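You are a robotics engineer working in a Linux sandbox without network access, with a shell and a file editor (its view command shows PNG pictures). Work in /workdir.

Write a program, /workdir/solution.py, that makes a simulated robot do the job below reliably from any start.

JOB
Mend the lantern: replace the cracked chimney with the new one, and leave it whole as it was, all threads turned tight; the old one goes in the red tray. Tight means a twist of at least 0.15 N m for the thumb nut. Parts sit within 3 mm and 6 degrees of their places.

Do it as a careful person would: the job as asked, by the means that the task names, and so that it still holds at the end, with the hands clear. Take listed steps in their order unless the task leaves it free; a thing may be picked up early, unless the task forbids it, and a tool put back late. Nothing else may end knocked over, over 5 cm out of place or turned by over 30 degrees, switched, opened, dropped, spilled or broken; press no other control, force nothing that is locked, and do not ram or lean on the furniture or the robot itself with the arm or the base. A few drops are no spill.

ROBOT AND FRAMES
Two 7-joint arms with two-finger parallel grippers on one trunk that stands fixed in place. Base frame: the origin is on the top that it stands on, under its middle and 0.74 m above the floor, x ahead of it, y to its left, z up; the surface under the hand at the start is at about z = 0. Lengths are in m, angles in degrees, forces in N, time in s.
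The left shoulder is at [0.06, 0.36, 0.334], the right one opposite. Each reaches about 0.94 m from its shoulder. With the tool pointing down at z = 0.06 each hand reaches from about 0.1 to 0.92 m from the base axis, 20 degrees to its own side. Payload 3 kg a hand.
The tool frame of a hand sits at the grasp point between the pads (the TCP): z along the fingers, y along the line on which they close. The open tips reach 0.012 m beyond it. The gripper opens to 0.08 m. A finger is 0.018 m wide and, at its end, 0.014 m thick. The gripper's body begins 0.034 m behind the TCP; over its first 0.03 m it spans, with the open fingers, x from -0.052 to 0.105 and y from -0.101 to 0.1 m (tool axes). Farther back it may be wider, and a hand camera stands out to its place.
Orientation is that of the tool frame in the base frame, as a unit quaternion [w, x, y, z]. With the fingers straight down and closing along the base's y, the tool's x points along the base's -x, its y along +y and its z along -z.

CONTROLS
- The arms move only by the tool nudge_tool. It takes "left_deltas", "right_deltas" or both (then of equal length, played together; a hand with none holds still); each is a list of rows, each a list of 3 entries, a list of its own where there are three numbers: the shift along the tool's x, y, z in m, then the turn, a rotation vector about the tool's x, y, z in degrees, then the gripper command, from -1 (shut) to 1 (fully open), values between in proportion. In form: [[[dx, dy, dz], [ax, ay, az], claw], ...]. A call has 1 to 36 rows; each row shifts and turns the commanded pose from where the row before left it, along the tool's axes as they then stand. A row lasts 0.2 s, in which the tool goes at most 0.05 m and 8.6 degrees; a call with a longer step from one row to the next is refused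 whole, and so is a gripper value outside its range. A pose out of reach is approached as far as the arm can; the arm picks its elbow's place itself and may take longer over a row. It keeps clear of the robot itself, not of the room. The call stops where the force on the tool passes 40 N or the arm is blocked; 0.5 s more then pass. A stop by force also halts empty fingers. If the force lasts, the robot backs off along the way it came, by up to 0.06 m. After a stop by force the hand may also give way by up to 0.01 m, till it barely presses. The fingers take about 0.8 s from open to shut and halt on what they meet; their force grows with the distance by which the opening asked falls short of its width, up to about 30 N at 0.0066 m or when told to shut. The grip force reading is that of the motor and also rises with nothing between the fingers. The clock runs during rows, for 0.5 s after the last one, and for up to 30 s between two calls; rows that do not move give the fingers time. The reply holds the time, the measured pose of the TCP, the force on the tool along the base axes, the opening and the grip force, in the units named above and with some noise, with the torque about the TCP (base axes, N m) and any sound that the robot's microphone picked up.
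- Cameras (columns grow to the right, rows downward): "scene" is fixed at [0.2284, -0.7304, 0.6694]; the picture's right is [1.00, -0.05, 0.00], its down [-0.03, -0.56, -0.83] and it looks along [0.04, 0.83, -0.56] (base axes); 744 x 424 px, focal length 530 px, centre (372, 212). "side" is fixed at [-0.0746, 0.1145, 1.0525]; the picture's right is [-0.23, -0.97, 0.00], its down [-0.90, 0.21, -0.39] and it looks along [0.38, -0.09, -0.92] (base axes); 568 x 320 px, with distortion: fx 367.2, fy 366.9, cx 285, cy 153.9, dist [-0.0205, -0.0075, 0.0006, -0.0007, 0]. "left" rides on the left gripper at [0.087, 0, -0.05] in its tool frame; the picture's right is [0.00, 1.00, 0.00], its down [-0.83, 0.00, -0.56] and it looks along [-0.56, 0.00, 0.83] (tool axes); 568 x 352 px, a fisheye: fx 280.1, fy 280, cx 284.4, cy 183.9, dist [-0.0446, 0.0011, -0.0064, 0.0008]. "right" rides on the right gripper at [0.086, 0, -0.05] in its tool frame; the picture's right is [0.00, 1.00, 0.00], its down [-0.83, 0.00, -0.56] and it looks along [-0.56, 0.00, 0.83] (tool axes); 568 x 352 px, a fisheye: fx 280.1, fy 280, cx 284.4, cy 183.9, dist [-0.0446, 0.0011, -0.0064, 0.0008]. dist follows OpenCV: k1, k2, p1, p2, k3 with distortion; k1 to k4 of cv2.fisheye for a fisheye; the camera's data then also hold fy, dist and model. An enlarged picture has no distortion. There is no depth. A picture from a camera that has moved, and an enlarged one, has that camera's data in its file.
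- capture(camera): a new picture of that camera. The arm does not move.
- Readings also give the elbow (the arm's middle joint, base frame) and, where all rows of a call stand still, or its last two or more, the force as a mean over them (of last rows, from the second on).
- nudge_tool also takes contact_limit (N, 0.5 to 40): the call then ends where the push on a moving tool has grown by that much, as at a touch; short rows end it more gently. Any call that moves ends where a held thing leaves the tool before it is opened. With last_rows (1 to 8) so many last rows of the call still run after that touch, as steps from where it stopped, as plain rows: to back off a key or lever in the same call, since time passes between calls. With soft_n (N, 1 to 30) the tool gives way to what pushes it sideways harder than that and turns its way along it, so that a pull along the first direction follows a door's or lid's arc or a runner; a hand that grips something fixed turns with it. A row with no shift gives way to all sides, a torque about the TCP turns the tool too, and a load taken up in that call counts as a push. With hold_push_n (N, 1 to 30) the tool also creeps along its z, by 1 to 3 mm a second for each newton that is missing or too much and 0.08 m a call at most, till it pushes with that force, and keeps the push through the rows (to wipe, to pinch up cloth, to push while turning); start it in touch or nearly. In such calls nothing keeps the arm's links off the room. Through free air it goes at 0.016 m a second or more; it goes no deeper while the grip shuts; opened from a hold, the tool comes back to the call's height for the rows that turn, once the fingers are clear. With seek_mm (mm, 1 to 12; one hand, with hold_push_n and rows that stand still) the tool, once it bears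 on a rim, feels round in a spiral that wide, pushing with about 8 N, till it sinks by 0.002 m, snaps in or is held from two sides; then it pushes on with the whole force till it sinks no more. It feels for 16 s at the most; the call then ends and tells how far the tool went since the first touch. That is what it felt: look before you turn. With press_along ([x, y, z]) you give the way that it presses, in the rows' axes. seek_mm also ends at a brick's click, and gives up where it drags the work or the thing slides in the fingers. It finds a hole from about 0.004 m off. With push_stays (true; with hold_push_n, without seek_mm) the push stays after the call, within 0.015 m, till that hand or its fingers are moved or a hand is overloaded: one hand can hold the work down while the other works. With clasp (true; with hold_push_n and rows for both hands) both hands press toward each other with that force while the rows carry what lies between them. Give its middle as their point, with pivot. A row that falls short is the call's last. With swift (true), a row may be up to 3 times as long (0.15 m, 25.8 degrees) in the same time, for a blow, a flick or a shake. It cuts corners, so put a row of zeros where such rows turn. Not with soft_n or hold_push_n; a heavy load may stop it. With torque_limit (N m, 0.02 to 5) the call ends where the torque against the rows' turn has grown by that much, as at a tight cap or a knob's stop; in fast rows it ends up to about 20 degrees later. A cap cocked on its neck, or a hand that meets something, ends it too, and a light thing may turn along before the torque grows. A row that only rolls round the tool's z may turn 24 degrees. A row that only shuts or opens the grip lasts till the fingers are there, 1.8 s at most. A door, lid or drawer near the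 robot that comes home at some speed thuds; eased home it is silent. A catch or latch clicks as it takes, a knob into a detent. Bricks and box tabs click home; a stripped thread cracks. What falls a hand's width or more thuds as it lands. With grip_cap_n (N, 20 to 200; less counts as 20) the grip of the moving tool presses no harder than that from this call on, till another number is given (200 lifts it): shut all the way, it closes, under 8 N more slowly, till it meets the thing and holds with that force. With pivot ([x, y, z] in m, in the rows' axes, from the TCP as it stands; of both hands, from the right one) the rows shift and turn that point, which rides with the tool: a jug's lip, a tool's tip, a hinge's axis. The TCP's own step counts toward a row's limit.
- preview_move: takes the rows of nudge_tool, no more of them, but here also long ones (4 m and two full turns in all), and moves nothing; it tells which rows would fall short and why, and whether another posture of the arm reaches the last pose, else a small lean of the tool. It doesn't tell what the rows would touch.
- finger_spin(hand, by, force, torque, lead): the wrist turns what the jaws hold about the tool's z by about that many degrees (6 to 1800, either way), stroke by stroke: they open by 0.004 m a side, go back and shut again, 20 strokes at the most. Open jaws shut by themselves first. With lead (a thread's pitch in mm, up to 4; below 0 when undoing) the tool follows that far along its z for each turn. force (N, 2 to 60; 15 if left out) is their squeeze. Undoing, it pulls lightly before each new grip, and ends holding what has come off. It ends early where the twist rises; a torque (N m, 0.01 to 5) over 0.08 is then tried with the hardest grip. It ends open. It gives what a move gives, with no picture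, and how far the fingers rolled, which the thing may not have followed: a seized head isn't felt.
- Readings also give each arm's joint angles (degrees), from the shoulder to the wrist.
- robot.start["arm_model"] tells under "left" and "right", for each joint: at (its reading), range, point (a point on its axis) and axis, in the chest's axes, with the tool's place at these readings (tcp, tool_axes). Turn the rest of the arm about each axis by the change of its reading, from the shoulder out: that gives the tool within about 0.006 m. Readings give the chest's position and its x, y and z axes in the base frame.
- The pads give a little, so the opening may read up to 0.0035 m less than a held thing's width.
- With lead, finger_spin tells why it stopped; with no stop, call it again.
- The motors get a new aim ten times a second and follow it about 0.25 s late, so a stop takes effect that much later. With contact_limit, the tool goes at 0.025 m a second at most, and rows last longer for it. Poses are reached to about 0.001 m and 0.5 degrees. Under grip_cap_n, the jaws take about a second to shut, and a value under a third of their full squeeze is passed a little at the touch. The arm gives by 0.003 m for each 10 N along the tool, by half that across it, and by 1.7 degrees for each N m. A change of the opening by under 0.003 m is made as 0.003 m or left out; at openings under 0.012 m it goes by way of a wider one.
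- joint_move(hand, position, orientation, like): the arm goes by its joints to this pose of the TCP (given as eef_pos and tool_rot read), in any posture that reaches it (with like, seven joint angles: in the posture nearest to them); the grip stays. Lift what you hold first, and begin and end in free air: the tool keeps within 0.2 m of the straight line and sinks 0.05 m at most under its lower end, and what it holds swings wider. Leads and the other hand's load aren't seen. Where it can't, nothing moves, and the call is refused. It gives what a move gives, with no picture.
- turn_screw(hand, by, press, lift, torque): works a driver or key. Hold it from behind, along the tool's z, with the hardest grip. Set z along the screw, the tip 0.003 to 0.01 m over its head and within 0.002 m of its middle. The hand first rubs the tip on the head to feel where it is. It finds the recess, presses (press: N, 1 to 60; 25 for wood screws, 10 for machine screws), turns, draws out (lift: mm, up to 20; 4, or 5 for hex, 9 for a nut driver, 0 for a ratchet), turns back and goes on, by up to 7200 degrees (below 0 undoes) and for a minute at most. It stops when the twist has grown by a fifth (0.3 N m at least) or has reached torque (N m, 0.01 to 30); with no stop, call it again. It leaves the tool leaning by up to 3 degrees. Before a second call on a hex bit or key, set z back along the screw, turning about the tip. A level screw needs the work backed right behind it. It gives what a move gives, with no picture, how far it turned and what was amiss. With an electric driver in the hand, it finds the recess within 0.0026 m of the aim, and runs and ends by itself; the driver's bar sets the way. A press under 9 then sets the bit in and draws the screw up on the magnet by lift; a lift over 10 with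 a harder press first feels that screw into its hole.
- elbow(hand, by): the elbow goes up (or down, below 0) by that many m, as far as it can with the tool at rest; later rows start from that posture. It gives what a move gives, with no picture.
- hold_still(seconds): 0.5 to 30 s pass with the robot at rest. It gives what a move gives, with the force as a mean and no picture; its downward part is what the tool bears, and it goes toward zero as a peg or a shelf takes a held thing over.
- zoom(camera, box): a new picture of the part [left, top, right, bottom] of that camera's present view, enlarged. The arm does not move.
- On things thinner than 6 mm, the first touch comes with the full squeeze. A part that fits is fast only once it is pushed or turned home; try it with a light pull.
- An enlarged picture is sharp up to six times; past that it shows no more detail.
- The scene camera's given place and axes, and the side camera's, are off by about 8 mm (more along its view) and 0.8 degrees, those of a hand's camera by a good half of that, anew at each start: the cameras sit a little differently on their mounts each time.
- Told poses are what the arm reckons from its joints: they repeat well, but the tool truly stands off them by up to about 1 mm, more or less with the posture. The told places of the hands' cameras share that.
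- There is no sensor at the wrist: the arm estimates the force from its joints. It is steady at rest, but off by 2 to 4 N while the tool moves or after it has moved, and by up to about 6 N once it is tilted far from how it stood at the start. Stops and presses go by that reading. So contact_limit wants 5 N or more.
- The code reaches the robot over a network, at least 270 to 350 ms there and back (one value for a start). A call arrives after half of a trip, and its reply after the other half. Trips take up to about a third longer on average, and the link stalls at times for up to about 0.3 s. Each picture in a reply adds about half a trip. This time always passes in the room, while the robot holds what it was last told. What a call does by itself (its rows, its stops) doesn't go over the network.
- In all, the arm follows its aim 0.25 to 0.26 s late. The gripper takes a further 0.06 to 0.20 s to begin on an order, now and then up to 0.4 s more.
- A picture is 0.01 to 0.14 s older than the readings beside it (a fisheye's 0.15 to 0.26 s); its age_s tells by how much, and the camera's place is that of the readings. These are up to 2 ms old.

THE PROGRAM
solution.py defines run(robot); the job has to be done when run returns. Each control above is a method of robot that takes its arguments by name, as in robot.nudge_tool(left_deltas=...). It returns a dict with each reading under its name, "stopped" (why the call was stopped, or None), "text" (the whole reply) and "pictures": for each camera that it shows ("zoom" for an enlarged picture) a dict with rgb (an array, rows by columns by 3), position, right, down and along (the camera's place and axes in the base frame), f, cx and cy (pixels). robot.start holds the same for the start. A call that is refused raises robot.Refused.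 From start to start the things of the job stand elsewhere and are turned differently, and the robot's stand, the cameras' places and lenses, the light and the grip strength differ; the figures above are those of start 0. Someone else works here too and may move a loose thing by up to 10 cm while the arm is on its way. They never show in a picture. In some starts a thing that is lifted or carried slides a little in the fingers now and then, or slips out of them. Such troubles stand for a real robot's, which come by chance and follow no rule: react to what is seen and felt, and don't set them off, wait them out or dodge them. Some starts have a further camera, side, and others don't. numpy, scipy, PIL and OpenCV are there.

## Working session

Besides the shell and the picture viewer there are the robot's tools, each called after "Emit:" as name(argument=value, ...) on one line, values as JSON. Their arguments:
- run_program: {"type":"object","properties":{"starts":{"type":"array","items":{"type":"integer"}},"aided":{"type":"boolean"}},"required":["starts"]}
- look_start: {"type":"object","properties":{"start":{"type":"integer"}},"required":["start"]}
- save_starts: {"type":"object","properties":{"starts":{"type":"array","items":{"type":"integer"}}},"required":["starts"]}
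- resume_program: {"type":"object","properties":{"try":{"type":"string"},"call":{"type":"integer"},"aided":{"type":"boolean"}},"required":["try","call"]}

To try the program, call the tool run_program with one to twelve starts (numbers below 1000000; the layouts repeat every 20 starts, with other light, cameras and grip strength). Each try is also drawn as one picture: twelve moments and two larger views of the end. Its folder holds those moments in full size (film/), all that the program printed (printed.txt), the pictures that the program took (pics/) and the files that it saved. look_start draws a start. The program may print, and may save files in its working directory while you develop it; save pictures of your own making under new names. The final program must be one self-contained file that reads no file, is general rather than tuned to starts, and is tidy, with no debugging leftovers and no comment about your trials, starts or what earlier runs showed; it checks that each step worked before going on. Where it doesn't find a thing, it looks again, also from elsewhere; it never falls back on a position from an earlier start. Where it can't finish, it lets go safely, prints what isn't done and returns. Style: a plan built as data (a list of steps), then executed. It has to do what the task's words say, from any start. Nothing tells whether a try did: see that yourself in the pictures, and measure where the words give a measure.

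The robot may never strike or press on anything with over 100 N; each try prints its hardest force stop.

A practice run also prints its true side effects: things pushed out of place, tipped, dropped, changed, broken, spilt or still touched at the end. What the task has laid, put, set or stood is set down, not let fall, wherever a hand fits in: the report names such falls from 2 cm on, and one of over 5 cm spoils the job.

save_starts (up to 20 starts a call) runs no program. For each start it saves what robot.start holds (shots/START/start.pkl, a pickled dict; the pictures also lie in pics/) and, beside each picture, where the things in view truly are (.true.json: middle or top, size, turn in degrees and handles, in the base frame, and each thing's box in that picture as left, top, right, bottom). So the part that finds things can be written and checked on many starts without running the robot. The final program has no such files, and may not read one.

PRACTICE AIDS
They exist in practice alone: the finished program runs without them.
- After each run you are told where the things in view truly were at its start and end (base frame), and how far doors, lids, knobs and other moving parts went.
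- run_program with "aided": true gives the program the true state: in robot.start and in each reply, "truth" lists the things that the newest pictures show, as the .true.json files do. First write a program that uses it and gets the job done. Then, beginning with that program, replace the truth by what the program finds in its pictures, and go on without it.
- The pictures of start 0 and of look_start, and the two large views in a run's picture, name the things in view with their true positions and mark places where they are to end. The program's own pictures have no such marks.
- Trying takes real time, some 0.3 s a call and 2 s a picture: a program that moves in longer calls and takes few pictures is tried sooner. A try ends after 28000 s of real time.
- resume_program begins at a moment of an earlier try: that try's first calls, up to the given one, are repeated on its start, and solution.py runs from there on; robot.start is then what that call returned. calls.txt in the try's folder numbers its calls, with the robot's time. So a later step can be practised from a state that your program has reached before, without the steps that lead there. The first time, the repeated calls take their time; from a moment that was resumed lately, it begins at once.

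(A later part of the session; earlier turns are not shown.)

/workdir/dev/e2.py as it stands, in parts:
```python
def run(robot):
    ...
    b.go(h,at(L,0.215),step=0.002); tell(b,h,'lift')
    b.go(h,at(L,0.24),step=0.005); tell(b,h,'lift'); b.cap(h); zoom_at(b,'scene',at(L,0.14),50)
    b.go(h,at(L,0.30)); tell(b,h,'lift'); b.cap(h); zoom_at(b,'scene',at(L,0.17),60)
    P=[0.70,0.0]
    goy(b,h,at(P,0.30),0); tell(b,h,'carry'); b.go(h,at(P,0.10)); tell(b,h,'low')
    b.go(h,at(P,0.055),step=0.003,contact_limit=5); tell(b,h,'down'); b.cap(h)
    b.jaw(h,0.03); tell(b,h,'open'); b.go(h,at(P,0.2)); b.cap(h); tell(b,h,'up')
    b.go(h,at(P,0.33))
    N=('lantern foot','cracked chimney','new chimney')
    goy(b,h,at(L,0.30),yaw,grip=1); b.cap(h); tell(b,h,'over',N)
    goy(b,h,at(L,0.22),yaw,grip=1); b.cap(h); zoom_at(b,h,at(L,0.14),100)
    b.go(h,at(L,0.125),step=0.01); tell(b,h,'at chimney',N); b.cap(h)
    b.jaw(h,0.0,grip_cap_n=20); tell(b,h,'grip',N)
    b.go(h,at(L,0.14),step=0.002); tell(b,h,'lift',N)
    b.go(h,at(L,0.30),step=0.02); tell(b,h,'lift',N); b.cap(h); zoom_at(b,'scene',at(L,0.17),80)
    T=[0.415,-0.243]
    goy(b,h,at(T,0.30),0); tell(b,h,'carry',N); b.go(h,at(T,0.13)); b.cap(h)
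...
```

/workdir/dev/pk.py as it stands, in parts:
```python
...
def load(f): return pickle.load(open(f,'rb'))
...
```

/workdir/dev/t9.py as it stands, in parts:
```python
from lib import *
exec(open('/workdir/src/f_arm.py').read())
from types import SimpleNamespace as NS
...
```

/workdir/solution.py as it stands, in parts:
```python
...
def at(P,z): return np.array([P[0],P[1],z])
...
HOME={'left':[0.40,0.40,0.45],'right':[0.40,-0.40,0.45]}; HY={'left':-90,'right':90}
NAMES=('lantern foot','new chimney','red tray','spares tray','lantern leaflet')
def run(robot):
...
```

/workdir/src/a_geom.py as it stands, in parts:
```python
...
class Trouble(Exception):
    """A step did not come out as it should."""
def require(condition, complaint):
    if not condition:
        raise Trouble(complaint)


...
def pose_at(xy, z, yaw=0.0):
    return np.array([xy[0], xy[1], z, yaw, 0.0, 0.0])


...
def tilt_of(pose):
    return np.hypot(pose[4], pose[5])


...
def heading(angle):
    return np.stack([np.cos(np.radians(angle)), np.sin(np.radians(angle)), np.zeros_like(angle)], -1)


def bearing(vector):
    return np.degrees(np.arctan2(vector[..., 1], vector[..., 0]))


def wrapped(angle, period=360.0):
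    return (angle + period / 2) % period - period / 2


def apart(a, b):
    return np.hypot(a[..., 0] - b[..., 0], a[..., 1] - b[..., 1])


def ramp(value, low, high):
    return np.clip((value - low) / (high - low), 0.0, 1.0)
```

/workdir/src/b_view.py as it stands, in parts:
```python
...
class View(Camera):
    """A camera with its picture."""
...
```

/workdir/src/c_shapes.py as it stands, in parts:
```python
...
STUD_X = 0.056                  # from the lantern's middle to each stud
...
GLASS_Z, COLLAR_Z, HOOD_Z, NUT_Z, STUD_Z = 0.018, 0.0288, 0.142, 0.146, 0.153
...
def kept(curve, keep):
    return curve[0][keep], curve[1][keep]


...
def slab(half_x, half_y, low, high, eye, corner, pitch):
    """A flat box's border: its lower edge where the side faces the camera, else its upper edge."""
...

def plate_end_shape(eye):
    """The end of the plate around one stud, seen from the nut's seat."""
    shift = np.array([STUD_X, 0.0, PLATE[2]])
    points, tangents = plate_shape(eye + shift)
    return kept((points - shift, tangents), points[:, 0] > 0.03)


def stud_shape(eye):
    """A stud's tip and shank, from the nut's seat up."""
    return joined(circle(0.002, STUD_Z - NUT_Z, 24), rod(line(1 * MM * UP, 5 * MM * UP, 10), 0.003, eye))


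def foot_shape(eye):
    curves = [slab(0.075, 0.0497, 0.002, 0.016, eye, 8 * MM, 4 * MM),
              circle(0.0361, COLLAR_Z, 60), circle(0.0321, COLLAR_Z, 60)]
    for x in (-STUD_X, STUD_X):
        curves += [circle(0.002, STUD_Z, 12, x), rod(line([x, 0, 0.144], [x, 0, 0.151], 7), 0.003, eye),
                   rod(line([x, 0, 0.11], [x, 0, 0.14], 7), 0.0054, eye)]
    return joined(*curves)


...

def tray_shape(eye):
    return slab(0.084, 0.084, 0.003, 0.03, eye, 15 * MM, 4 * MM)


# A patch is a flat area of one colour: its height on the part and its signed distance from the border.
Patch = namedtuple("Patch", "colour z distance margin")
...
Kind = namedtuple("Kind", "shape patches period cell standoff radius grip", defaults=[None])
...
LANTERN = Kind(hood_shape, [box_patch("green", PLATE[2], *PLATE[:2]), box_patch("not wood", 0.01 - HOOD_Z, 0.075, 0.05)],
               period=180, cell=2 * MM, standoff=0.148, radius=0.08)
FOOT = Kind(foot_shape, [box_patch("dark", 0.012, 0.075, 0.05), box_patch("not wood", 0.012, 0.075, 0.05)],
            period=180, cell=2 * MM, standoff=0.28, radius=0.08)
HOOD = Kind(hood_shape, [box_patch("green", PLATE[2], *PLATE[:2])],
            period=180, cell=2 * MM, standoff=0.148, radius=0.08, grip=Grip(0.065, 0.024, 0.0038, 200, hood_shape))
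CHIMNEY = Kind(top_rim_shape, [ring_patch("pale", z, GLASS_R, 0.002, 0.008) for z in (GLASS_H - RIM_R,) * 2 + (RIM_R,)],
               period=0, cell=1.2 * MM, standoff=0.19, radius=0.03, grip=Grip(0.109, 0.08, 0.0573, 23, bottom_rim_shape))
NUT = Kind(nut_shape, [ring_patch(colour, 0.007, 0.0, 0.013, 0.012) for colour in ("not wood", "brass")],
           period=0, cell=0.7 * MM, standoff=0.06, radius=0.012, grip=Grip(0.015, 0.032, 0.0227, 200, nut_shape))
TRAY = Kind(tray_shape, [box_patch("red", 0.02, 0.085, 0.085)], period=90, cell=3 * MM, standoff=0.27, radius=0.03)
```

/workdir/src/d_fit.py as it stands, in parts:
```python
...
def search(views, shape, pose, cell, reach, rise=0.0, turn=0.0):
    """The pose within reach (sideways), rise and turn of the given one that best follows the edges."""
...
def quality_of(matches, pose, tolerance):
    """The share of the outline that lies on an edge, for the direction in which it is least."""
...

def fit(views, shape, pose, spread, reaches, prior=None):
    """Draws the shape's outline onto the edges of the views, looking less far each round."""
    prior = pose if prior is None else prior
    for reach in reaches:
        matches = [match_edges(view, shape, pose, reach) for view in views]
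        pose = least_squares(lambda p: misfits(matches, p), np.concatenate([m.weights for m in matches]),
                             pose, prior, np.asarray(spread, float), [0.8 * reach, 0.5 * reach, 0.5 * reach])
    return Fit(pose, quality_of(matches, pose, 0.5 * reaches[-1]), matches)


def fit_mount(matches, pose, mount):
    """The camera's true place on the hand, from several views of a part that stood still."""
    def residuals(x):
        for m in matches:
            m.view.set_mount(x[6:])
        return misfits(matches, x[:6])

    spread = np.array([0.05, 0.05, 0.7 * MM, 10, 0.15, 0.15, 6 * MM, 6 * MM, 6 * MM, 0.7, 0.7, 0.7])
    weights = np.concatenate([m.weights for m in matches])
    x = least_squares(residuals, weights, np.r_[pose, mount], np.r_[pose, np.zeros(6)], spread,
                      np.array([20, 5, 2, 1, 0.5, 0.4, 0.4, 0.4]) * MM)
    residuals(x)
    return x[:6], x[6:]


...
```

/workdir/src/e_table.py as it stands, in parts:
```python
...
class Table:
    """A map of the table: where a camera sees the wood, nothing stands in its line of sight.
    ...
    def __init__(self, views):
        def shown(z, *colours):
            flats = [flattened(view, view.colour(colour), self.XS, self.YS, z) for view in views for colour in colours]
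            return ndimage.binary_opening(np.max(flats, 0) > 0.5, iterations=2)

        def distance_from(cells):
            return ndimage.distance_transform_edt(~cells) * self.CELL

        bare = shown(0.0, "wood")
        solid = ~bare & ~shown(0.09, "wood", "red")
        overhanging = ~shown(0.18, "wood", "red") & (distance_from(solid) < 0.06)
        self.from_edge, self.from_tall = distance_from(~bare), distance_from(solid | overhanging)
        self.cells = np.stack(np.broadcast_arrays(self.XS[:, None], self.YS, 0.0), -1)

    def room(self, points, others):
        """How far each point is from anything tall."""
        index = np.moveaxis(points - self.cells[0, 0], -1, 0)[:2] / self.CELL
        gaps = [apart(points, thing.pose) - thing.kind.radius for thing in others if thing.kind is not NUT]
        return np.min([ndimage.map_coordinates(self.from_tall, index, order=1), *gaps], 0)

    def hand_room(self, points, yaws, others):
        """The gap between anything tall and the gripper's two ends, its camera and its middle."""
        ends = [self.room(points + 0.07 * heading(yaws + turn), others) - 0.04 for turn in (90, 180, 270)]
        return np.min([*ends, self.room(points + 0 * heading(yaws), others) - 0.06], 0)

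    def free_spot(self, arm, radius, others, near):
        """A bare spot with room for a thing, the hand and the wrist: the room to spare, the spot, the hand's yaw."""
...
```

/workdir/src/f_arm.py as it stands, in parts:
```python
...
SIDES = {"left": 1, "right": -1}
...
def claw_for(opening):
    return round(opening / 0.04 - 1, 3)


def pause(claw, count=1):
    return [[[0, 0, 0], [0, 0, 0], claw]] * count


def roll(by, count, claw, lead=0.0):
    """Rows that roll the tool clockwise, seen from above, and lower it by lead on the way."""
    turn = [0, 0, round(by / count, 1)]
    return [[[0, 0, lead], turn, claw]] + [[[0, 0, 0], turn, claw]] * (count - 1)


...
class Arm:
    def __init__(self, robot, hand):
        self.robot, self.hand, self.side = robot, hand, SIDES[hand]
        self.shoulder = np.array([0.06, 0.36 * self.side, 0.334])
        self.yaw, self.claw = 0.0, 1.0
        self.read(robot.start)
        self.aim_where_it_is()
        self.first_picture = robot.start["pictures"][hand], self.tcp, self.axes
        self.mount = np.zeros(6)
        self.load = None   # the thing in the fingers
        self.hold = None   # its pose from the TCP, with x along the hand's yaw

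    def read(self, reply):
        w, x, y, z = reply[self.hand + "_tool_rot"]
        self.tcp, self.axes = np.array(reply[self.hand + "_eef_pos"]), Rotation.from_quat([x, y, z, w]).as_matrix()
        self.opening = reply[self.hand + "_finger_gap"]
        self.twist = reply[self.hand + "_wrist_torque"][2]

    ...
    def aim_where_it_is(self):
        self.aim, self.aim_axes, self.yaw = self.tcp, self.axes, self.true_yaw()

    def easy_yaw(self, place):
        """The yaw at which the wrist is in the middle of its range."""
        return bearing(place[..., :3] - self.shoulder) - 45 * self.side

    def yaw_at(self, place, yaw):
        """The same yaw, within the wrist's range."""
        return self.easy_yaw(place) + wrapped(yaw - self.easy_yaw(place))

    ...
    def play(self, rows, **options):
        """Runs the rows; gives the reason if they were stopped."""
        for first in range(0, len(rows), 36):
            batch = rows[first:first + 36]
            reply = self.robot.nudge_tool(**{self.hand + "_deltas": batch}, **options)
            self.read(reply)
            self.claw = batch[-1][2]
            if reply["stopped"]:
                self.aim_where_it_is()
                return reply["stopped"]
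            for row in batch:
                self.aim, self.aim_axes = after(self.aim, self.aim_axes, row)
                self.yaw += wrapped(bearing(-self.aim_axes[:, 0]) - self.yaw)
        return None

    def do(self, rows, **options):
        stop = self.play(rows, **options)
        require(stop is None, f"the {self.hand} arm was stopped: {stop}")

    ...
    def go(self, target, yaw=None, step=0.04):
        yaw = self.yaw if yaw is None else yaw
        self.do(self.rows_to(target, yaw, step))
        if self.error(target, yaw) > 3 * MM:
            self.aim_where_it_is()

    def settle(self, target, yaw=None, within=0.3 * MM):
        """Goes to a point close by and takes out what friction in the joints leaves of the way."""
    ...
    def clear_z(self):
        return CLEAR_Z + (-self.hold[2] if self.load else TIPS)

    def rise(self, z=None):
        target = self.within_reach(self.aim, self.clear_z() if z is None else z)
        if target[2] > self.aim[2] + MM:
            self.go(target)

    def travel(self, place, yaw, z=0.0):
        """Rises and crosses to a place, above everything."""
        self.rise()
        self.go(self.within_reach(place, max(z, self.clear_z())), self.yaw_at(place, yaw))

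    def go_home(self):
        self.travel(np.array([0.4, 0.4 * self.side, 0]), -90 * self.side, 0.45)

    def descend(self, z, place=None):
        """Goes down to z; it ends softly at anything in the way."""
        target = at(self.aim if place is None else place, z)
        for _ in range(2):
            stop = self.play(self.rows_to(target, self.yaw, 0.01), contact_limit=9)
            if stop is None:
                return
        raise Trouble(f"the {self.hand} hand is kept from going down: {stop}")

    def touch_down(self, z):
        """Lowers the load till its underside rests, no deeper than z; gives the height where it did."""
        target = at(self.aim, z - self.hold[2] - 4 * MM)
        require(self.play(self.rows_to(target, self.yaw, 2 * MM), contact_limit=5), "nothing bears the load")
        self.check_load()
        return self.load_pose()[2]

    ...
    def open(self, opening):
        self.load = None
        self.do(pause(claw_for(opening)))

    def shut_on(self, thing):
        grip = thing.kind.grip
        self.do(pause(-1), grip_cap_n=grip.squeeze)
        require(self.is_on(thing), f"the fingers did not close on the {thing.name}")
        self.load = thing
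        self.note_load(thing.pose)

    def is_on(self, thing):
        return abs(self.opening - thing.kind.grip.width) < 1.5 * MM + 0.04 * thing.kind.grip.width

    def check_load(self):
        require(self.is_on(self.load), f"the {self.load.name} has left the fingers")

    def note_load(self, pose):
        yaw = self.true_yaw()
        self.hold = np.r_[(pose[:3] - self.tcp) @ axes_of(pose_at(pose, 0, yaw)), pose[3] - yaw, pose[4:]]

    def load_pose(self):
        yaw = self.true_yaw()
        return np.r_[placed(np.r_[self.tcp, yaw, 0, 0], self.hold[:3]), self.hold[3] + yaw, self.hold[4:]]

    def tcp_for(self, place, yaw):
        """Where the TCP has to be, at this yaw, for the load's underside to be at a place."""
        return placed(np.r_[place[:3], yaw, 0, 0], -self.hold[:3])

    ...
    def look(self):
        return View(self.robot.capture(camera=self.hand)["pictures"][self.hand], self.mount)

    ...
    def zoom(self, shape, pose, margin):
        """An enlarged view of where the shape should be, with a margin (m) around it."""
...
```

View /workdir/v/a.png

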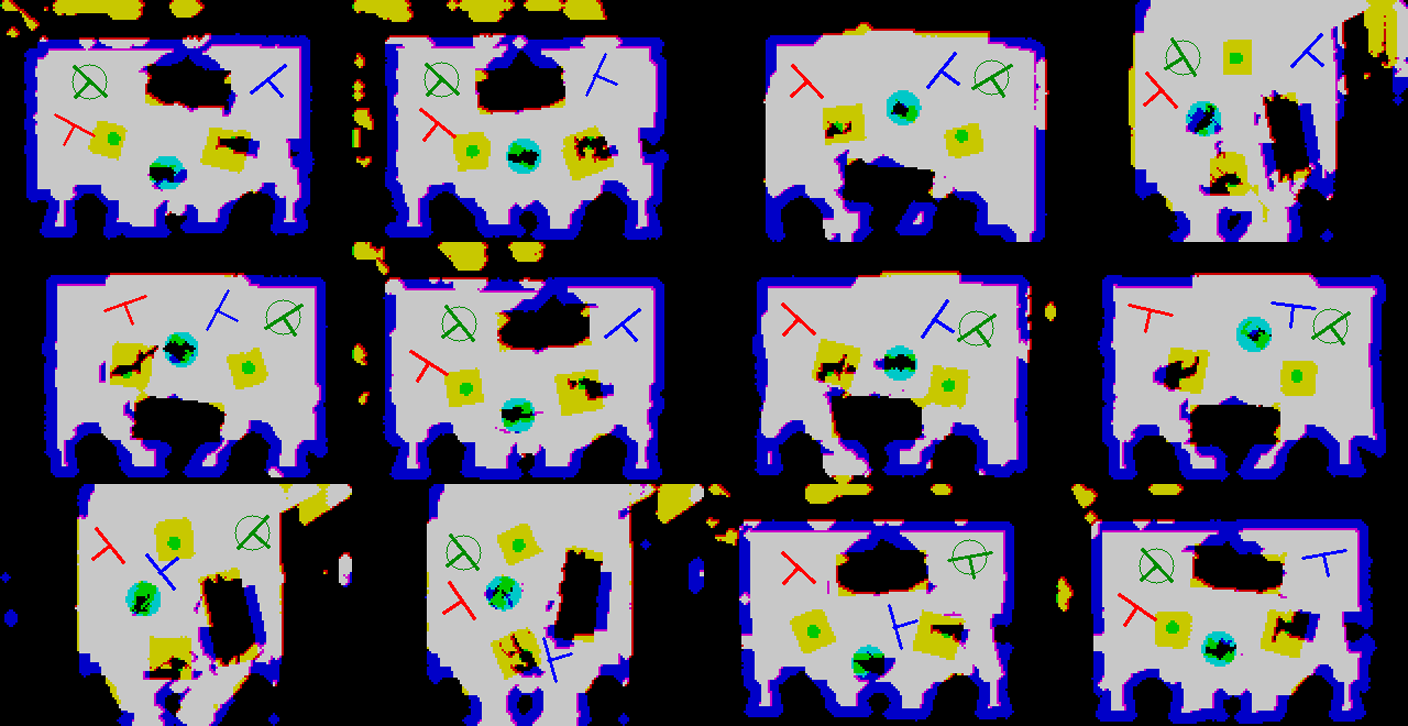

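```bash
cd /workdir && python3 - <<'E'
p='src/e_table.py'; s=open(p).read()
s=s.replace('''        solid = ~bare & ~shown(0.09, "wood", "red")
''','''        hidden = ~bare & ~shown(0.09, "wood", "red")
        solid = ndimage.binary_propagation(ndimage.binary_erosion(hidden, iterations=5, border_value=1), mask=hidden)
''')
s=s.replace('''        """The gap between anything tall and the gripper's two ends, its camera and its middle."""
        ends = [self.room(points + 0.07 * heading(yaws + turn), others) - 0.04 for turn in (90, 180, 270)]
        return np.min([*ends, self.room(points + 0 * heading(yaws), others) - 0.06], 0)''','''        """The gap between anything tall and the gripper's two ends, its camera and its front."""
        corners = ((0, 0.02), (90, 0.07), (180, 0.07), (270, 0.07))
        return np.min([self.room(points + out * heading(yaws + turn), others) for turn, out in corners], 0) - 0.04''')
open(p,'w').write(s)
p='src/c_shapes.py'; s=open(p).read()
a=s.index('def plate_end_shape'); b=s.index('def stud_shape'); s=s[:a]+s[b:]
a=s.index('def tray_shape'); b=s.index('# A patch is a flat'); s=s[:a]+s[b:]
s=s.replace('''def foot_shape(eye):
    curves = [slab(0.075, 0.0497, 0.002, 0.016, eye, 8 * MM, 4 * MM),
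              circle''','''def foot_end_shape(eye):
    """The end of the foot that shows under a hood in the fingers."""
    border = slab(0.075, 0.0497, 0.002, 0.016, eye, 8 * MM, 1.5 * MM)
    return kept(border, border[0][:, 0] * np.sign(eye[0]) > 0.052)


def foot_shape(eye):
    curves = [slab(0.075, 0.0497, 0.002, 0.016, eye, 8 * MM, 4 * MM),
              circle''')
s=s.replace('TRAY = Kind(tray_shape,','TRAY = Kind(None,').replace('period=90, cell=3 * MM,','period=90, cell=None,')
open(p,'w').write(s)
p='src/d_fit.py'; s=open(p).read()
s=s.replace('''def fit_mount(''','''def measure(views, shape, guess, cell, reach, rise=0.0, turn=0.0, lean=0.0):
    """The best fit of a shape within reach, rise (m), turn and lean (degrees) of a guess."""
    start = search(views, shape, guess, cell, reach, rise, turn)
    return fit(views, shape, start, [reach, reach, rise, turn, lean, lean], np.geomspace(1.5 * cell, 0.7 * MM, 4))


def fit_mount(''')
s=s.replace('''def fit(views, shape, pose, spread, reaches, prior=None):''','''def fit(views, shape, pose, spread, reaches):''').replace('''    prior = pose if prior is None else prior
''','''    prior = pose
''')
open(p,'w').write(s)
E
cat > src/g_job.py <<'E'


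# ---------------------------------------------------------------- finding and handling things

LIKELY = 0.2     # the least colour score worth a closer look
SURE = 0.3       # the least share of an outline that has to lie on edges
TRAY_Z = 0.005   # the floor of either tray
# Where the left hand looks at the whole table from (x, y, z, yaw); the right one mirrors it.
OUTLOOKS = [(0.4, 0.4, 0.45, -90), (0.28, 0.32, 0.48, -35), (0.55, 0.36, 0.42, -125)]


class Thing:
    """A thing of the job, with the pose where it was last known to be."""

    def __init__(self, name, kind):
        self.name, self.kind, self.pose = name, kind, None


class Bench:
    """The two arms and the things between them."""

    def __init__(self, robot):
        self.robot = robot
        self.arms = {hand: Arm(robot, hand) for hand in SIDES}
        self.lantern, self.hood, self.tray = Thing("lantern", LANTERN), Thing("hood", HOOD), Thing("red tray", TRAY)
        self.old, self.new = Thing("cracked chimney", CHIMNEY), Thing("new chimney", CHIMNEY)
        self.nuts = {hand: Thing(f"{hand} hand's nut", NUT) for hand in SIDES}
        self.outlooks = itertools.cycle(OUTLOOKS)
        self.table = None

    def others(self, thing):
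        """The things that stand around, apart from this one."""
        things = [self.lantern, self.hood, self.tray, self.old, self.new, *self.nuts.values()]
        return [other for other in things if other is not thing and other.pose is not None]

    def use(self, arm):
        """Gets the other arm out of this one's way."""
        for other in self.arms.values():
            if other is not arm:
                other.go_home()
        return arm

    def arm_for(self, thing):
        """The arm with the shortest and clearest way to a thing."""
        def effort(arm):
            way = np.linspace(thing.pose[:3], arm.shoulder, 10)[:5]
            return apart(thing.pose, arm.shoulder) - min(self.table.room(way, []).min(), 0.1)

        holding = [arm for arm in self.arms.values() if arm.load is thing]
        return self.use(min(holding or self.arms.values(), key=effort))

    def roomy_yaw(self, arm, thing, place, yaws):
        """The first of the yaws that is easy on the wrist and leaves the gripper room at a place."""
        yaws = arm.yaw_at(place, np.array(yaws, float))
        others = [other for other in self.others(thing) if apart(other.pose, place) > 0.04]
        room = np.minimum(self.table.hand_room(place[:3], yaws, others), 0.04)
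        strain = ramp(abs(yaws - arm.easy_yaw(place)), 120, 150)
        return yaws[np.argmax(room - strain - 1e-3 * np.arange(len(yaws)))]

    def any_yaw(self, arm, thing, place, turn=0):
        fan = np.array([0, 20, -20, 40, -40, 60, -60, 80, -80, 100, -100])
        return self.roomy_yaw(arm, thing, place, arm.easy_yaw(place) + turn + fan)

    # Finding

    def overview(self):
        """Pictures of the whole table, from both hands and the fixed cameras."""
        x, y, z, yaw = next(self.outlooks)
        for arm in self.arms.values():
            arm.travel(np.array([x, y * arm.side, 0]), yaw * arm.side, z)
        fixed = [name for name in self.robot.start["pictures"] if name not in SIDES]
        return ([arm.look() for arm in self.arms.values()]
                + [View(self.robot.capture(camera=name)["pictures"][name]) for name in fixed])

    def sightings(self, views, thing, z, middle=(0.48, 0.0), reach=(0.42, 0.58)):
        """The likely poses of a thing, best first, leaving out where its twin stands."""
        twins = [other.pose for other in self.others(thing) if other.kind is thing.kind]
        poses = [pose for pose, score in scan(views, thing.kind, z, middle, reach)
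                 if score > LIKELY and all(apart(pose, twin) > thing.kind.radius for twin in twins)]
        for pose in poses:
            if thing.pose is not None:
                pose[3] = thing.pose[3] + wrapped(pose[3] - thing.pose[3], thing.kind.period or 1e-6)
        return poses

    def leads(self, arm, thing):
        """Where to look for a thing and from which side: where it was, then all over the table."""
        for turn in (0, 0, 70, -70):
            yield thing.pose, turn
        poses = self.sightings(self.overview(), thing, thing.pose[2])
        self.use(arm)
        yield from itertools.product(poses, (0, 70))

    def find(self, arm, thing):
        """Finds a thing afresh and leaves the hand above it."""
        for lead, turn in self.leads(arm, thing):
            arm.travel(lead, arm.easy_yaw(lead) + turn, lead[2] + thing.kind.standoff + 0.09)
            for guess in self.sightings([arm.look()], thing, lead[2], lead, 0.14)[:2]:
                try:
                    thing.pose = self.look_closely(arm, thing, guess, turn)
                    return thing.pose
                except Trouble:
                    arm.check_load()
        raise Trouble(f"the {thing.name} is not to be found")

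    def look_closely(self, arm, thing, guess, turn):
        kind = thing.kind
        if kind.shape is None:
            return guess
        arm.travel(guess, self.any_yaw(arm, thing, guess, turn))
        arm.descend(guess[2] + kind.standoff)
        return self.sight(arm, thing.name, kind.shape, guess, kind.cell, 6 * kind.cell, 2 * kind.cell, 8 * bool(kind.period))

    def sight(self, arm, name, shape, guess, cell, reach, rise=0.0, turn=0.0, lean=0.0, swing=0):
        """Measures a pose in an enlarged picture, or in two with a swing of the wrist between them."""
        views = [arm.zoom(shape, guess, reach + 5 * MM)]
        if swing:
            arm.turn(swing)
            views.append(arm.zoom(shape, guess, reach + 5 * MM))
        found = measure(views, shape, guess, cell, reach, rise, turn, lean)
        require(found.quality > SURE, f"the {name} is not seen where it should be")
        return found.pose

    def sight_again(self, arm, thing, **options):
        """Measures a thing that should not have moved by much."""
        kind = thing.kind
        thing.pose = self.sight(arm, thing.name, kind.shape, thing.pose, kind.cell, 4 * kind.cell, 2 * kind.cell,
                                3 * bool(kind.period), **options)
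        return thing.pose

    def sight_load(self, arm):
        """Measures how the load hangs in the fingers."""
        arm.check_load()
        kind = arm.load.kind
        arm.note_load(self.sight(arm, arm.load.name, kind.grip.shape, arm.load_pose(), kind.cell, 4 * kind.cell,
                                 4 * kind.cell, 3 * bool(kind.period), 2 * bool(kind.period)))

    # Handling

    def pick(self, arm, thing, yaw):
        """Takes up a thing that the hand stands above."""
        grip = thing.kind.grip
        arm.open(grip.opening)
        arm.go(at(thing.pose, arm.aim[2]), arm.yaw_at(thing.pose, yaw))
        arm.descend(thing.pose[2] + grip.z)
        before = thing.pose
        pose = self.sight_again(arm, thing)
        arm.settle(at(pose, pose[2] + grip.z), arm.yaw + pose[3] - before[3])
        arm.shut_on(thing)
        arm.go(arm.aim + 0.025 * UP, step=5 * MM)
        arm.check_load()

    def set_down(self, arm, place, yaw, over=0.012, tolerance=3 * MM):
        """Lowers the load onto a place below the hand, starting from a height over it, and keeps hold of it."""
        above, yaw = place[:3] + over * UP, arm.yaw_at(place, yaw)
        arm.settle(at(arm.tcp_for(above, yaw), arm.aim[2]), yaw, within=MM)
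        arm.descend(arm.tcp_for(above, yaw)[2])
        arm.settle(arm.tcp_for(above, yaw), yaw)
        height = arm.touch_down(place[2]) - place[2]
        require(abs(height) < tolerance, f"the {arm.load.name} rests {height / MM:.0f} mm off its height")

    def release(self, arm, z):
        """Lets go of the load where it rests at height z, and sees that it stays there."""
        thing, pose = arm.load, arm.load_pose()
        thing.pose = pose_at(pose, z, pose[3])
        arm.open(thing.kind.grip.opening)
        arm.go(at(arm.aim, z + thing.kind.standoff), step=0.015)
        self.sight_again(arm, thing)

    def park(self, arm):
        """Sets the load down on a bare spot of the table."""
        thing = arm.load
        _, spot, yaw = self.table.free_spot(arm, thing.kind.radius, self.others(thing), self.lantern.pose)
        arm.travel(spot, yaw)
        self.sight_load(arm)
        try:
            self.set_down(arm, spot, yaw)
        except Trouble:
            self.table.give_up(spot)
            raise
        self.release(arm, 0.0)

    def recover(self):
        """Brings the hands up into the clear after a step went wrong."""
        for arm in self.arms.values():
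            if arm.load and not arm.is_on(arm.load):
                thing, last = arm.load, arm.load_pose()
                if apart(last, thing.pose) > 0.02:
                    thing.pose = pose_at(last, 0.0, last[3])
                arm.load = None
            if not arm.load and arm.claw == -1:
                arm.open(min(arm.opening + 0.012, 0.08))
            arm.rise()


# ---------------------------------------------------------------- the steps of the job

ON, OFF = 1, -1   # the ways to turn a nut
SWING = 90        # a stroke's angle, to either side of the lantern's length
LEAD = 0.25 * MM  # how far a nut goes in a stroke
TIGHT = 0.2       # the twist (N m) that the nuts are turned to


def stroke(way):
    """Rows that take hold of a nut, turn it and let go."""
    return (pause(-1) + roll(way * SWING, 5, -1, way * 0.2 * MM) + pause(-1, 2) + pause(claw_for(NUT.grip.opening)))


def stroke_back(way):
    claw = claw_for(NUT.grip.opening)
    return roll(-way * SWING, 4, claw) + pause(claw, 2)


class Job(Bench):
    """Each step starts from what is seen and held, so that it can be tried again."""

    def __init__(self, robot):
        super().__init__(robot)
        self.hood_arm = None

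    def outward(self, arm):
        """The bearing from the lantern's middle to the stud that this arm works on."""
        return arm.yaw_at(self.lantern.pose, self.lantern.pose[3] + 90 + 90 * arm.side)

    def seat(self, arm):
        return pose_at(self.lantern.pose[:3] + STUD_X * heading(self.outward(arm)), NUT_Z)

    def survey(self):
        views = self.overview()
        for thing, z in ((self.lantern, HOOD_Z), (self.tray, 0.0), (self.new, TRAY_Z)):
            poses = [pose for pose in self.sightings(views, thing, z)
                     if all(apart(pose, other.pose) > 0.1 for other in self.others(thing))]
            require(poses, f"the {thing.name} is not in sight")
            thing.pose = poses[0]
        self.table = Table(views + [View(picture) for picture in self.robot.start["pictures"].values()])
        left, right = (self.arms[hand].easy_yaw(self.lantern.pose) for hand in ("left", "right"))
        easiest = (right + left + 180) / 2
        self.lantern.pose[3] = easiest + wrapped(self.lantern.pose[3] - easiest, 180)

    def calibrate(self, hand):
        """Finds how the hand's camera sits, by looking at the lantern's hood from all round."""
        arm = self.use(self.arms[hand])
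        arm.open(NUT.grip.opening)
        arm.mount = np.zeros(6)
        pose, matches = self.find(arm, self.lantern), []
        for turn, z, aside in ((0, 0.29, 0), (90, 0.29, 0), (45, 0.36, 0.05), (-90, 0.29, 0), (-45, 0.27, 0)):
            yaw = arm.easy_yaw(pose) + turn
            arm.go(at(pose[:3] + aside * heading(yaw + 90), z), yaw)
            view = arm.zoom(hood_shape, pose, 0.02)
            matches += measure([view], hood_shape, pose, LANTERN.cell, 0.018, 4 * MM, 3, 1).matches
            pose, arm.mount = fit_mount(matches, pose, arm.mount)
        require(quality_of(matches, pose, 0.6 * MM) > SURE, "the views of the lantern do not agree")
        self.lantern.pose = pose_at(pose, HOOD_Z, pose[3])

    # The nuts

    def centre_on(self, arm, nut, way, z=None):
        """From the end of a stroke: sees the nut from two sides and puts the fingers around it for the next one."""
        pose = self.sight_again(arm, nut, swing=-way * SWING)
        target = at(pose, pose[2] + NUT.grip.z)
        if arm.aim[2] > target[2] + 5 * MM:
            arm.settle(at(target, arm.aim[2]))
            arm.descend(target[2])
        arm.settle(target)
        return pose[2]

    def meet_nut(self, arm, nut, way):
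        """Puts the open fingers around a nut that is on its stud."""
        arm.open(NUT.grip.opening)
        self.find(arm, self.lantern)
        seat = self.seat(arm)
        arm.go(at(seat, arm.aim[2]), self.outward(arm) - way * SWING / 2)
        arm.descend(NUT_Z + 0.042)
        nut.pose = self.sight(arm, nut.name, nut_shape, seat + [0, 0, 3 * MM, 0, 0, 0], NUT.cell, 3 * MM, 4 * MM)
        return self.centre_on(arm, nut, way)

    def turn_nut(self, arm, nut, way):
        """Two strokes; gives the nut's height after them."""
        arm.do(stroke(way) + stroke_back(way) + stroke(way), grip_cap_n=NUT.grip.squeeze)
        nut.pose[2] -= 2 * way * LEAD
        return self.centre_on(arm, nut, way)

    def is_on_stud(self, arm, nut):
        return nut.pose is None or nut.pose[2] > HOOD_Z

    def unscrew(self, hand):
        arm, nut = self.use(self.arms[hand]), self.nuts[hand]
        if not arm.load and self.is_on_stud(arm, nut):
            heights = [self.meet_nut(arm, nut, OFF)]
            while len(heights) < 3 or heights[-1] < NUT_Z + 5 * MM or heights[-1] - heights[-3] > 2 * LEAD:
                require(len(heights) < 20, f"the {nut.name} does not come up")
                heights.append(self.turn_nut(arm, nut, OFF))
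            arm.shut_on(nut)
            arm.go(arm.aim + 0.025 * UP, step=3 * MM)
            self.sight(arm, "bare stud", stud_shape, self.seat_under(nut), 0.5 * MM, 2 * MM)
        if arm.load:
            self.park(arm)
        else:
            self.find(arm, nut)

    def seat_under(self, nut):
        return pose_at(nut.pose, NUT_Z)

    def start_nut(self, hand):
        arm, nut = self.use(self.arms[hand]), self.nuts[hand]
        if not arm.load and self.is_on_stud(arm, nut):
            self.meet_nut(arm, nut, ON)
            return
        if not arm.load:
            self.find(arm, nut)
            self.pick(arm, nut, arm.yaw)
        self.find(arm, self.lantern)
        self.sight_load(arm)
        seat = self.seat(arm)
        arm.go(at(seat, arm.aim[2]), self.outward(arm) - SWING / 2)
        arm.descend(STUD_Z + 0.022 - arm.hold[2])
        seat = self.sight(arm, "stud", stud_shape, seat, 0.5 * MM, 2.5 * MM, swing=-SWING)
        self.set_down(arm, at(seat, STUD_Z - 0.5 * MM), arm.yaw, over=5 * MM)
        nut.pose, arm.load = pose_at(seat, STUD_Z - MM), None
        arm.do(stroke(ON))
        self.centre_on(arm, nut, ON)

    def screw_down(self, hand):
        arm, nut = self.use(self.arms[hand]), self.nuts[hand]
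        height = nut.pose[2] if arm.tcp[2] < STUD_Z + 0.02 else self.meet_nut(arm, nut, ON)
        for _ in range(20):
            if height < NUT_Z + 5 * LEAD:
                return
            height = self.turn_nut(arm, nut, ON)
        raise Trouble(f"the {nut.name} does not go down")

    def tighten(self, hand):
        arm, nut = self.use(self.arms[hand]), self.nuts[hand]
        if arm.tcp[2] > STUD_Z + 0.02:
            self.meet_nut(arm, nut, ON)
        for _ in range(12):
            start = arm.yaw
            risen = arm.spin(70, TIGHT)
            arm.open(NUT.grip.opening)
            arm.go(arm.aim, start - SWING)
            height = self.centre_on(arm, nut, ON)
            if risen:
                require(height < NUT_Z + MM, f"the {nut.name} binds above its seat")
                return
        raise Trouble(f"the {nut.name} does not get tight")

    # The hood

    def take_off_hood(self):
        hood, lantern = self.hood, self.lantern
        if self.hood_arm is None:
            self.hood_arm = max(self.arms.values(), key=lambda arm: self.table.free_spot(
                arm, HOOD.radius, self.others(hood), lantern.pose)[0])
        arm = self.use(self.hood_arm)
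        if not arm.load and (hood.pose is None or hood.pose[2] > COLLAR_Z):
            lantern.kind, lantern.pose[2] = LANTERN, HOOD_Z
            hood.pose = self.find(arm, lantern).copy()
            self.pick(arm, hood, self.outward(arm))
        lantern.kind, lantern.pose[2] = FOOT, 0.0
        if arm.load:
            self.park(arm)
        else:
            self.find(arm, hood)

    def put_on_hood(self):
        arm, hood, lantern = self.use(self.hood_arm), self.hood, self.lantern
        if arm.load:
            self.park(arm)
        if hood.pose[2] < COLLAR_Z:
            self.find(arm, lantern)
            foot = self.sight_again(arm, lantern, swing=SWING)
            self.find(arm, hood)
            self.pick(arm, hood, hood.pose[3] + 90 + 90 * arm.side)
            arm.travel(foot, self.outward(arm))
            self.sight_load(arm)
            self.set_down(arm, at(foot, HOOD_Z), foot[3] - arm.hold[3], over=0.018)
            self.sight(arm, "foot", foot_end_shape, foot, MM, 2 * MM)
            lantern.kind, lantern.pose[2] = LANTERN, HOOD_Z
            self.release(arm, HOOD_Z)
        self.find(arm, lantern)
        pose = self.sight_again(arm, lantern, lean=2, swing=SWING)
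        require(abs(pose[2] - HOOD_Z) < 2 * MM and tilt_of(pose) < 1.5, "the hood does not lie flat")
        hood.pose = None

    # The chimneys

    def between_posts(self, arm, chimney):
        """A yaw at which the fingers miss the lantern's posts and the camera looks past them."""
        return self.roomy_yaw(arm, chimney, self.lantern.pose, self.outward(arm) + np.array([35, -35, 145, -145]))

    def discard_chimney(self):
        old = self.old
        arm = self.arm_for(old if any(arm.load for arm in self.arms.values()) else self.tray)
        if not arm.load:
            if old.pose is None or old.pose[2] > GLASS_Z - 5 * MM:
                old.pose = pose_at(self.find(arm, self.lantern), GLASS_Z)
                arm.go(at(old.pose, arm.aim[2]), self.between_posts(arm, old))
                arm.descend(GLASS_Z + CHIMNEY.standoff)
                self.sight_again(arm, old)
            else:
                self.find(arm, old)
            self.pick(arm, old, arm.yaw)
        tray = self.find(arm, self.tray)
        self.sight_load(arm)
        arm.travel(tray, self.any_yaw(arm, old, tray))
        arm.descend(0.06 - arm.hold[2])
        close = self.sightings([arm.look()], self.tray, 0.0, tray, 0.03)
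        require(close and apart(close[0], tray) < 0.015, "the red tray has moved")
        self.set_down(arm, at(tray, TRAY_Z), arm.yaw)
        self.release(arm, TRAY_Z)

    def fit_chimney(self):
        new = self.new
        arm = self.arm_for(new)
        if arm.load or new.pose[2] < GLASS_Z - 5 * MM:
            if not arm.load:
                self.find(arm, new)
                self.pick(arm, new, arm.yaw)
            self.find(arm, self.lantern)
            arm.go(arm.aim, self.between_posts(arm, new))
            foot = self.sight_again(arm, self.lantern)
            self.sight_load(arm)
            self.set_down(arm, at(foot, GLASS_Z), arm.yaw, over=0.018)
            self.release(arm, GLASS_Z)
        foot = self.find(arm, self.lantern)
        new.pose = pose_at(foot, GLASS_Z)
        pose = self.sight_again(arm, new)
        require(apart(pose, foot) < 3 * MM and abs(pose[2] - GLASS_Z) < 2.5 * MM, "the new chimney is not seated")

    def clear_away(self):
        for arm in self.arms.values():
            arm.go_home()

    def let_go(self):
        """Sets down whatever is held and draws the hands back."""
        for arm in self.arms.values():
            for _ in range(3):
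                try:
                    self.recover()
                    if arm.load:
                        self.park(self.use(arm))
                    arm.go_home()
                    break
                except (Trouble, self.robot.Refused):
                    continue
E
cat > src/h_plan.py <<'E'


# ---------------------------------------------------------------- the plan

Step = namedtuple("Step", "words action arguments", defaults=[()])
ATTEMPTS = 5

PLAN = [
    Step("find the lantern, the new chimney and the red tray", Job.survey),
    Step("calibrate the left hand's camera", Job.calibrate, ["left"]),
    Step("unscrew the first thumb nut and lay it aside", Job.unscrew, ["left"]),
    Step("calibrate the right hand's camera", Job.calibrate, ["right"]),
    Step("unscrew the second thumb nut and lay it aside", Job.unscrew, ["right"]),
    Step("take off the hood and lay it aside", Job.take_off_hood),
    Step("stand the cracked chimney in the red tray", Job.discard_chimney),
    Step("seat the new chimney in the lantern", Job.fit_chimney),
    Step("put the hood back on", Job.put_on_hood),
    Step("start the first thumb nut on its stud", Job.start_nut, ["left"]),
    Step("screw the first thumb nut down", Job.screw_down, ["left"]),
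    Step("turn the first thumb nut tight", Job.tighten, ["left"]),
    Step("start the second thumb nut on its stud", Job.start_nut, ["right"]),
    Step("screw the second thumb nut down", Job.screw_down, ["right"]),
    Step("turn the second thumb nut tight", Job.tighten, ["right"]),
    Step("take the hands clear", Job.clear_away),
]


def attempt(job, step):
    """Does a step, trying again from the clear where it goes wrong; tells whether it worked."""
    for count in range(ATTEMPTS):
        try:
            if count:
                job.recover()
            step.action(job, *step.arguments)
            return True
        except (Trouble, job.robot.Refused) as trouble:
            print(f"{step.words}: {trouble}")
    return False


def run(robot):
    job = Job(robot)
    for index, step in enumerate(PLAN):
        if not attempt(job, step):
            job.let_go()
            print("Not done: " + "; ".join(rest.words for rest in PLAN[index:]) + ".")
            return
    print("The lantern is mended.")
E
python3 - <<'E'
p='/workdir/src/f_arm.py'; s=open(p).read()
s=s.replace('''    def check_load(self):
        require(self.is_on(self.load), f"the {self.load.name} has left the fingers")''','''    def check_load(self):
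        if self.load:
            require(self.is_on(self.load), f"the {self.load.name} has left the fingers")

    def spin(self, by, torque):
        """Turns the nut between the fingers on, up to a twist; tells whether the twist got there."""
        reply = self.robot.finger_spin(hand=self.hand, by=by, torque=torque, lead=1)
        self.read(reply)
        self.aim_where_it_is()
        return "rose to the torque" in reply["text"]''')
s=s.replace('''    def go_home(self):
        self.travel(np.array([0.4, 0.4 * self.side, 0]), -90 * self.side, 0.45)''','''    def go_home(self):
        home = np.array([0.4, 0.4 * self.side, 0.45])
        if np.linalg.norm(self.tcp - home) > 0.01:
            self.travel(home, -90 * self.side, home[2])''')
s=s.replace('''        target = at(self.aim if place is None else place, z)
        for _ in range(2):''','''        if self.aim[2] > max(z, self.clear_z() - 0.015):
            self.go(at(self.aim, max(z, self.clear_z() - 0.015)))
        target = at(self.aim, z)
        for _ in range(2):
            if self.aim[2] < z + 0.5 * MM:
                return''').replace('def descend(self, z, place=None):','def descend(self, z):')
s=s.replace('''        self.do(pause(claw_for(opening)))''','''        if self.claw != claw_for(opening):
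            self.do(pause(claw_for(opening)))''')
s=s.replace('''        self.read(reply)
        self.aim_where_it_is()
        return "rose''','''        self.read(reply)
        self.aim_where_it_is()
        self.claw = claw_for(self.opening)
        return "rose''')
open(p,'w').write(s)
p='/workdir/src/e_table.py'; s=open(p).read()
s=s.replace('''    def room(self''','''    def give_up(self, spot):
        """Marks a spot that turned out not to be bare."""
        self.from_edge = np.minimum(self.from_edge, apart(self.cells, spot) - 0.03)

    def room(self''')
open(p,'w').write(s)
E
cat > dev/harness.py <<'E'


# ================================================================ dev harness (not in the final file)
import pickle as _pk, time as _time, traceback as _tb, sys as _sys
np.set_printoptions(precision=2, suppress=True, linewidth=220)
_S = dict(t=0.0, call=0, pic=0, truth={}, fits=[], job=None, step='', events=[], seen={})
_LOG = []
def _mm(p): return np.r_[np.array(p[:3]) * 1000, p[3:]].round(1).tolist()
def _log(*a):
    with open('log.txt', 'a') as f: f.write(f"{_S['call']:4d} {_S['t']:6.1f} " + ' '.join(str(x) for x in a) + '\n')
class _Robot:
    def __init__(s, r): s._r = r; s.start = r.start; s.Refused = r.Refused
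    def __getattr__(s, name):
        fn = getattr(s._r, name)
        def call(**k):
            r = fn(**k); _S['call'] += 1; _S['t'] = r.get('t', _S['t'])
            for p in (r.get('pictures') or {}).values(): _S['pic'] += 1; p['idx'] = _S['pic']; p['call'] = _S['call']
            if 'truth' in r: _S['truth'] = r.pop('truth') or []
            h = k.get('hand') or ('left' if 'left_deltas' in k else 'right' if 'right_deltas' in k else None)
            if h:
                a = _S['job'].arms[h]; w, x, y, z = r[h + '_tool_rot']; R = Rotation.from_quat([x, y, z, w]).as_matrix()
                extra = {q: v for q, v in r.items() if not q.startswith(('left_', 'right_', 'chest', 'pict', 'text', 'stopped', 'arm_m')) and q != 't'}
                _log(name[:5], h[0], len(k.get(h + '_deltas', [])), {q: v for q, v in k.items() if 'deltas' not in q and q != 'hand'} or '', _mm(r[h + '_eef_pos']), f"y{bearing(-R[:, 0]):.1f} j7={r[h + '_joint angles'][6]}",
                     'F', r[h + '_ft_force'], 'Tz', r[h + '_wrist_torque'][2], 'gap', r[h + '_finger_gap'], r[h + '_finger_force'], r['stopped'] or '', extra or '', r['text'][:260].replace('\n', ' ') if name != 'nudge_tool' else '')
            return r
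        return call
def _true_near(pose, shape):
    names = {'nut_shape': ['thumb nut'], 'hood_shape': ['lantern hood'], 'foot_shape': ['lantern foot'], 'foot_end_shape': ['lantern foot'], 'stud_shape': ['lantern foot']}.get(shape, ['new chimney', 'cracked chimney'])
    c = []
    for t in _S['truth']:
        if t['name'] in names and 'centre' in t:
            p = np.r_[t['centre'][:2], t['foot_top_z'][0], t['yaw'], t['tilt'], 0]
            c += [np.r_[p[:2] + s * STUD_X * heading(p[3])[:2], NUT_Z, p[3:]] for s in (1, -1)] if shape == 'stud_shape' else [p]
    return min(c, key=lambda p: np.linalg.norm(p[:3] - pose[:3])) if c else None
_measure = measure
def measure(views, shape, guess, *a):
    f = _measure(views, shape, guess, *a); t = _true_near(f.pose, shape.__name__)
    mounts = [_S['job'].arms[h].mount.copy() for h in SIDES]
    hand = min(SIDES, key=lambda h: np.linalg.norm(_S['job'].arms[h].tcp - views[-1].eye))
    _S['fits'].append(dict(calls=[v.picture['call'] for v in views], pics=[v.picture['idx'] for v in views], shape=shape.__name__, guess=guess.copy(), args=a, pose=f.pose.copy(), q=f.quality, truth=t, step=_S['step'], mount=_S['job'].arms[hand].mount.copy(), hand=hand, by=_sys._getframe(2).f_code.co_name))
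    _log('   FIT', shape.__name__[:-6], 'pics', [v.picture['idx'] for v in views], f'q={f.quality:.2f}', _mm(f.pose), 'moved', _mm(f.pose - guess)[:4], '' if t is None else f"err {_mm(f.pose - t)[:3]} {wrapped(f.pose[3] - t[3], 180):.0f} tilt {t[4]}")
    return f
_scan = scan
def scan(views, kind, z, middle, reach):
    out = _scan(views, kind, z, middle, reach); name = [n for n in ('LANTERN', 'FOOT', 'HOOD', 'CHIMNEY', 'NUT', 'TRAY') if globals()[n] is kind][0]
    _S['fits'].append(dict(pics=[v.picture.get('idx') for v in views], shape='scan ' + name, out=[(p.copy(), s) for p, s in out], z=z, middle=np.array(middle), step=_S['step']))
    _log('   SCAN', name, [v.picture.get('idx') for v in views], ' '.join(f'{_mm(p[:4])}:{s:.2f}' for p, s in out)); return out
_init = Trouble.__init__
def _trouble(s, *a): _init(s, *a); _log('TROUBLE', *a)
Trouble.__init__ = _trouble
_Job = Job
def Job(robot):
    _S['job'] = _Job(robot); return _S['job']
_attempt = attempt
def attempt(job, step):
    _S['step'] = step.words; _log('=====', step.words)
    robot, job.robot = job.robot, None
    for a in job.arms.values(): a.robot = None
    try: _pk.dump(dict(arms={h: {k: v for k, v in vars(a).items() if k not in ('load',)} for h, a in job.arms.items()}), open('arms.pkl', 'wb'))
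    finally:
        job.robot = robot
        for a in job.arms.values(): a.robot = robot
    ok = _attempt(job, step)
    _pk.dump(_S['fits'], open('fits.pkl', 'wb'))
    return ok
_run = run
def run(robot):
    try: _run(_Robot(robot))
    except Exception: _log(_tb.format_exc()); print(_tb.format_exc()[-700:])
    _pk.dump(_S['fits'], open('fits.pkl', 'wb'))
E
cat > build.sh <<'E'
#!/bin/bash
# build.sh [final]
cd /workdir
if [ "$1" = final ]; then cat src/*.py > solution.py; else cat src/*.py dev/harness.py $@ > solution.py; fi
python3 -m pyflakes solution.py 2>/dev/null; python3 -c "exec(open('solution.py').read())" && wc -l solution.py
E
chmod +x build.sh; ./build.sh; ls runs/018_start0/pics | head; grep -o '"text": "[^"]*"' -r runs/017_start1/*.txt | head -2; grep -h "rose" runs/017_start1/printed.txt | cut -c1-400 | head -3
```

```text
1279 solution.py
000_left.json
000_left.png
000_right.json
000_right.png
000_scene.json
000_scene.png
000_side.json
000_side.png
006_scene.json
006_scene.png
```

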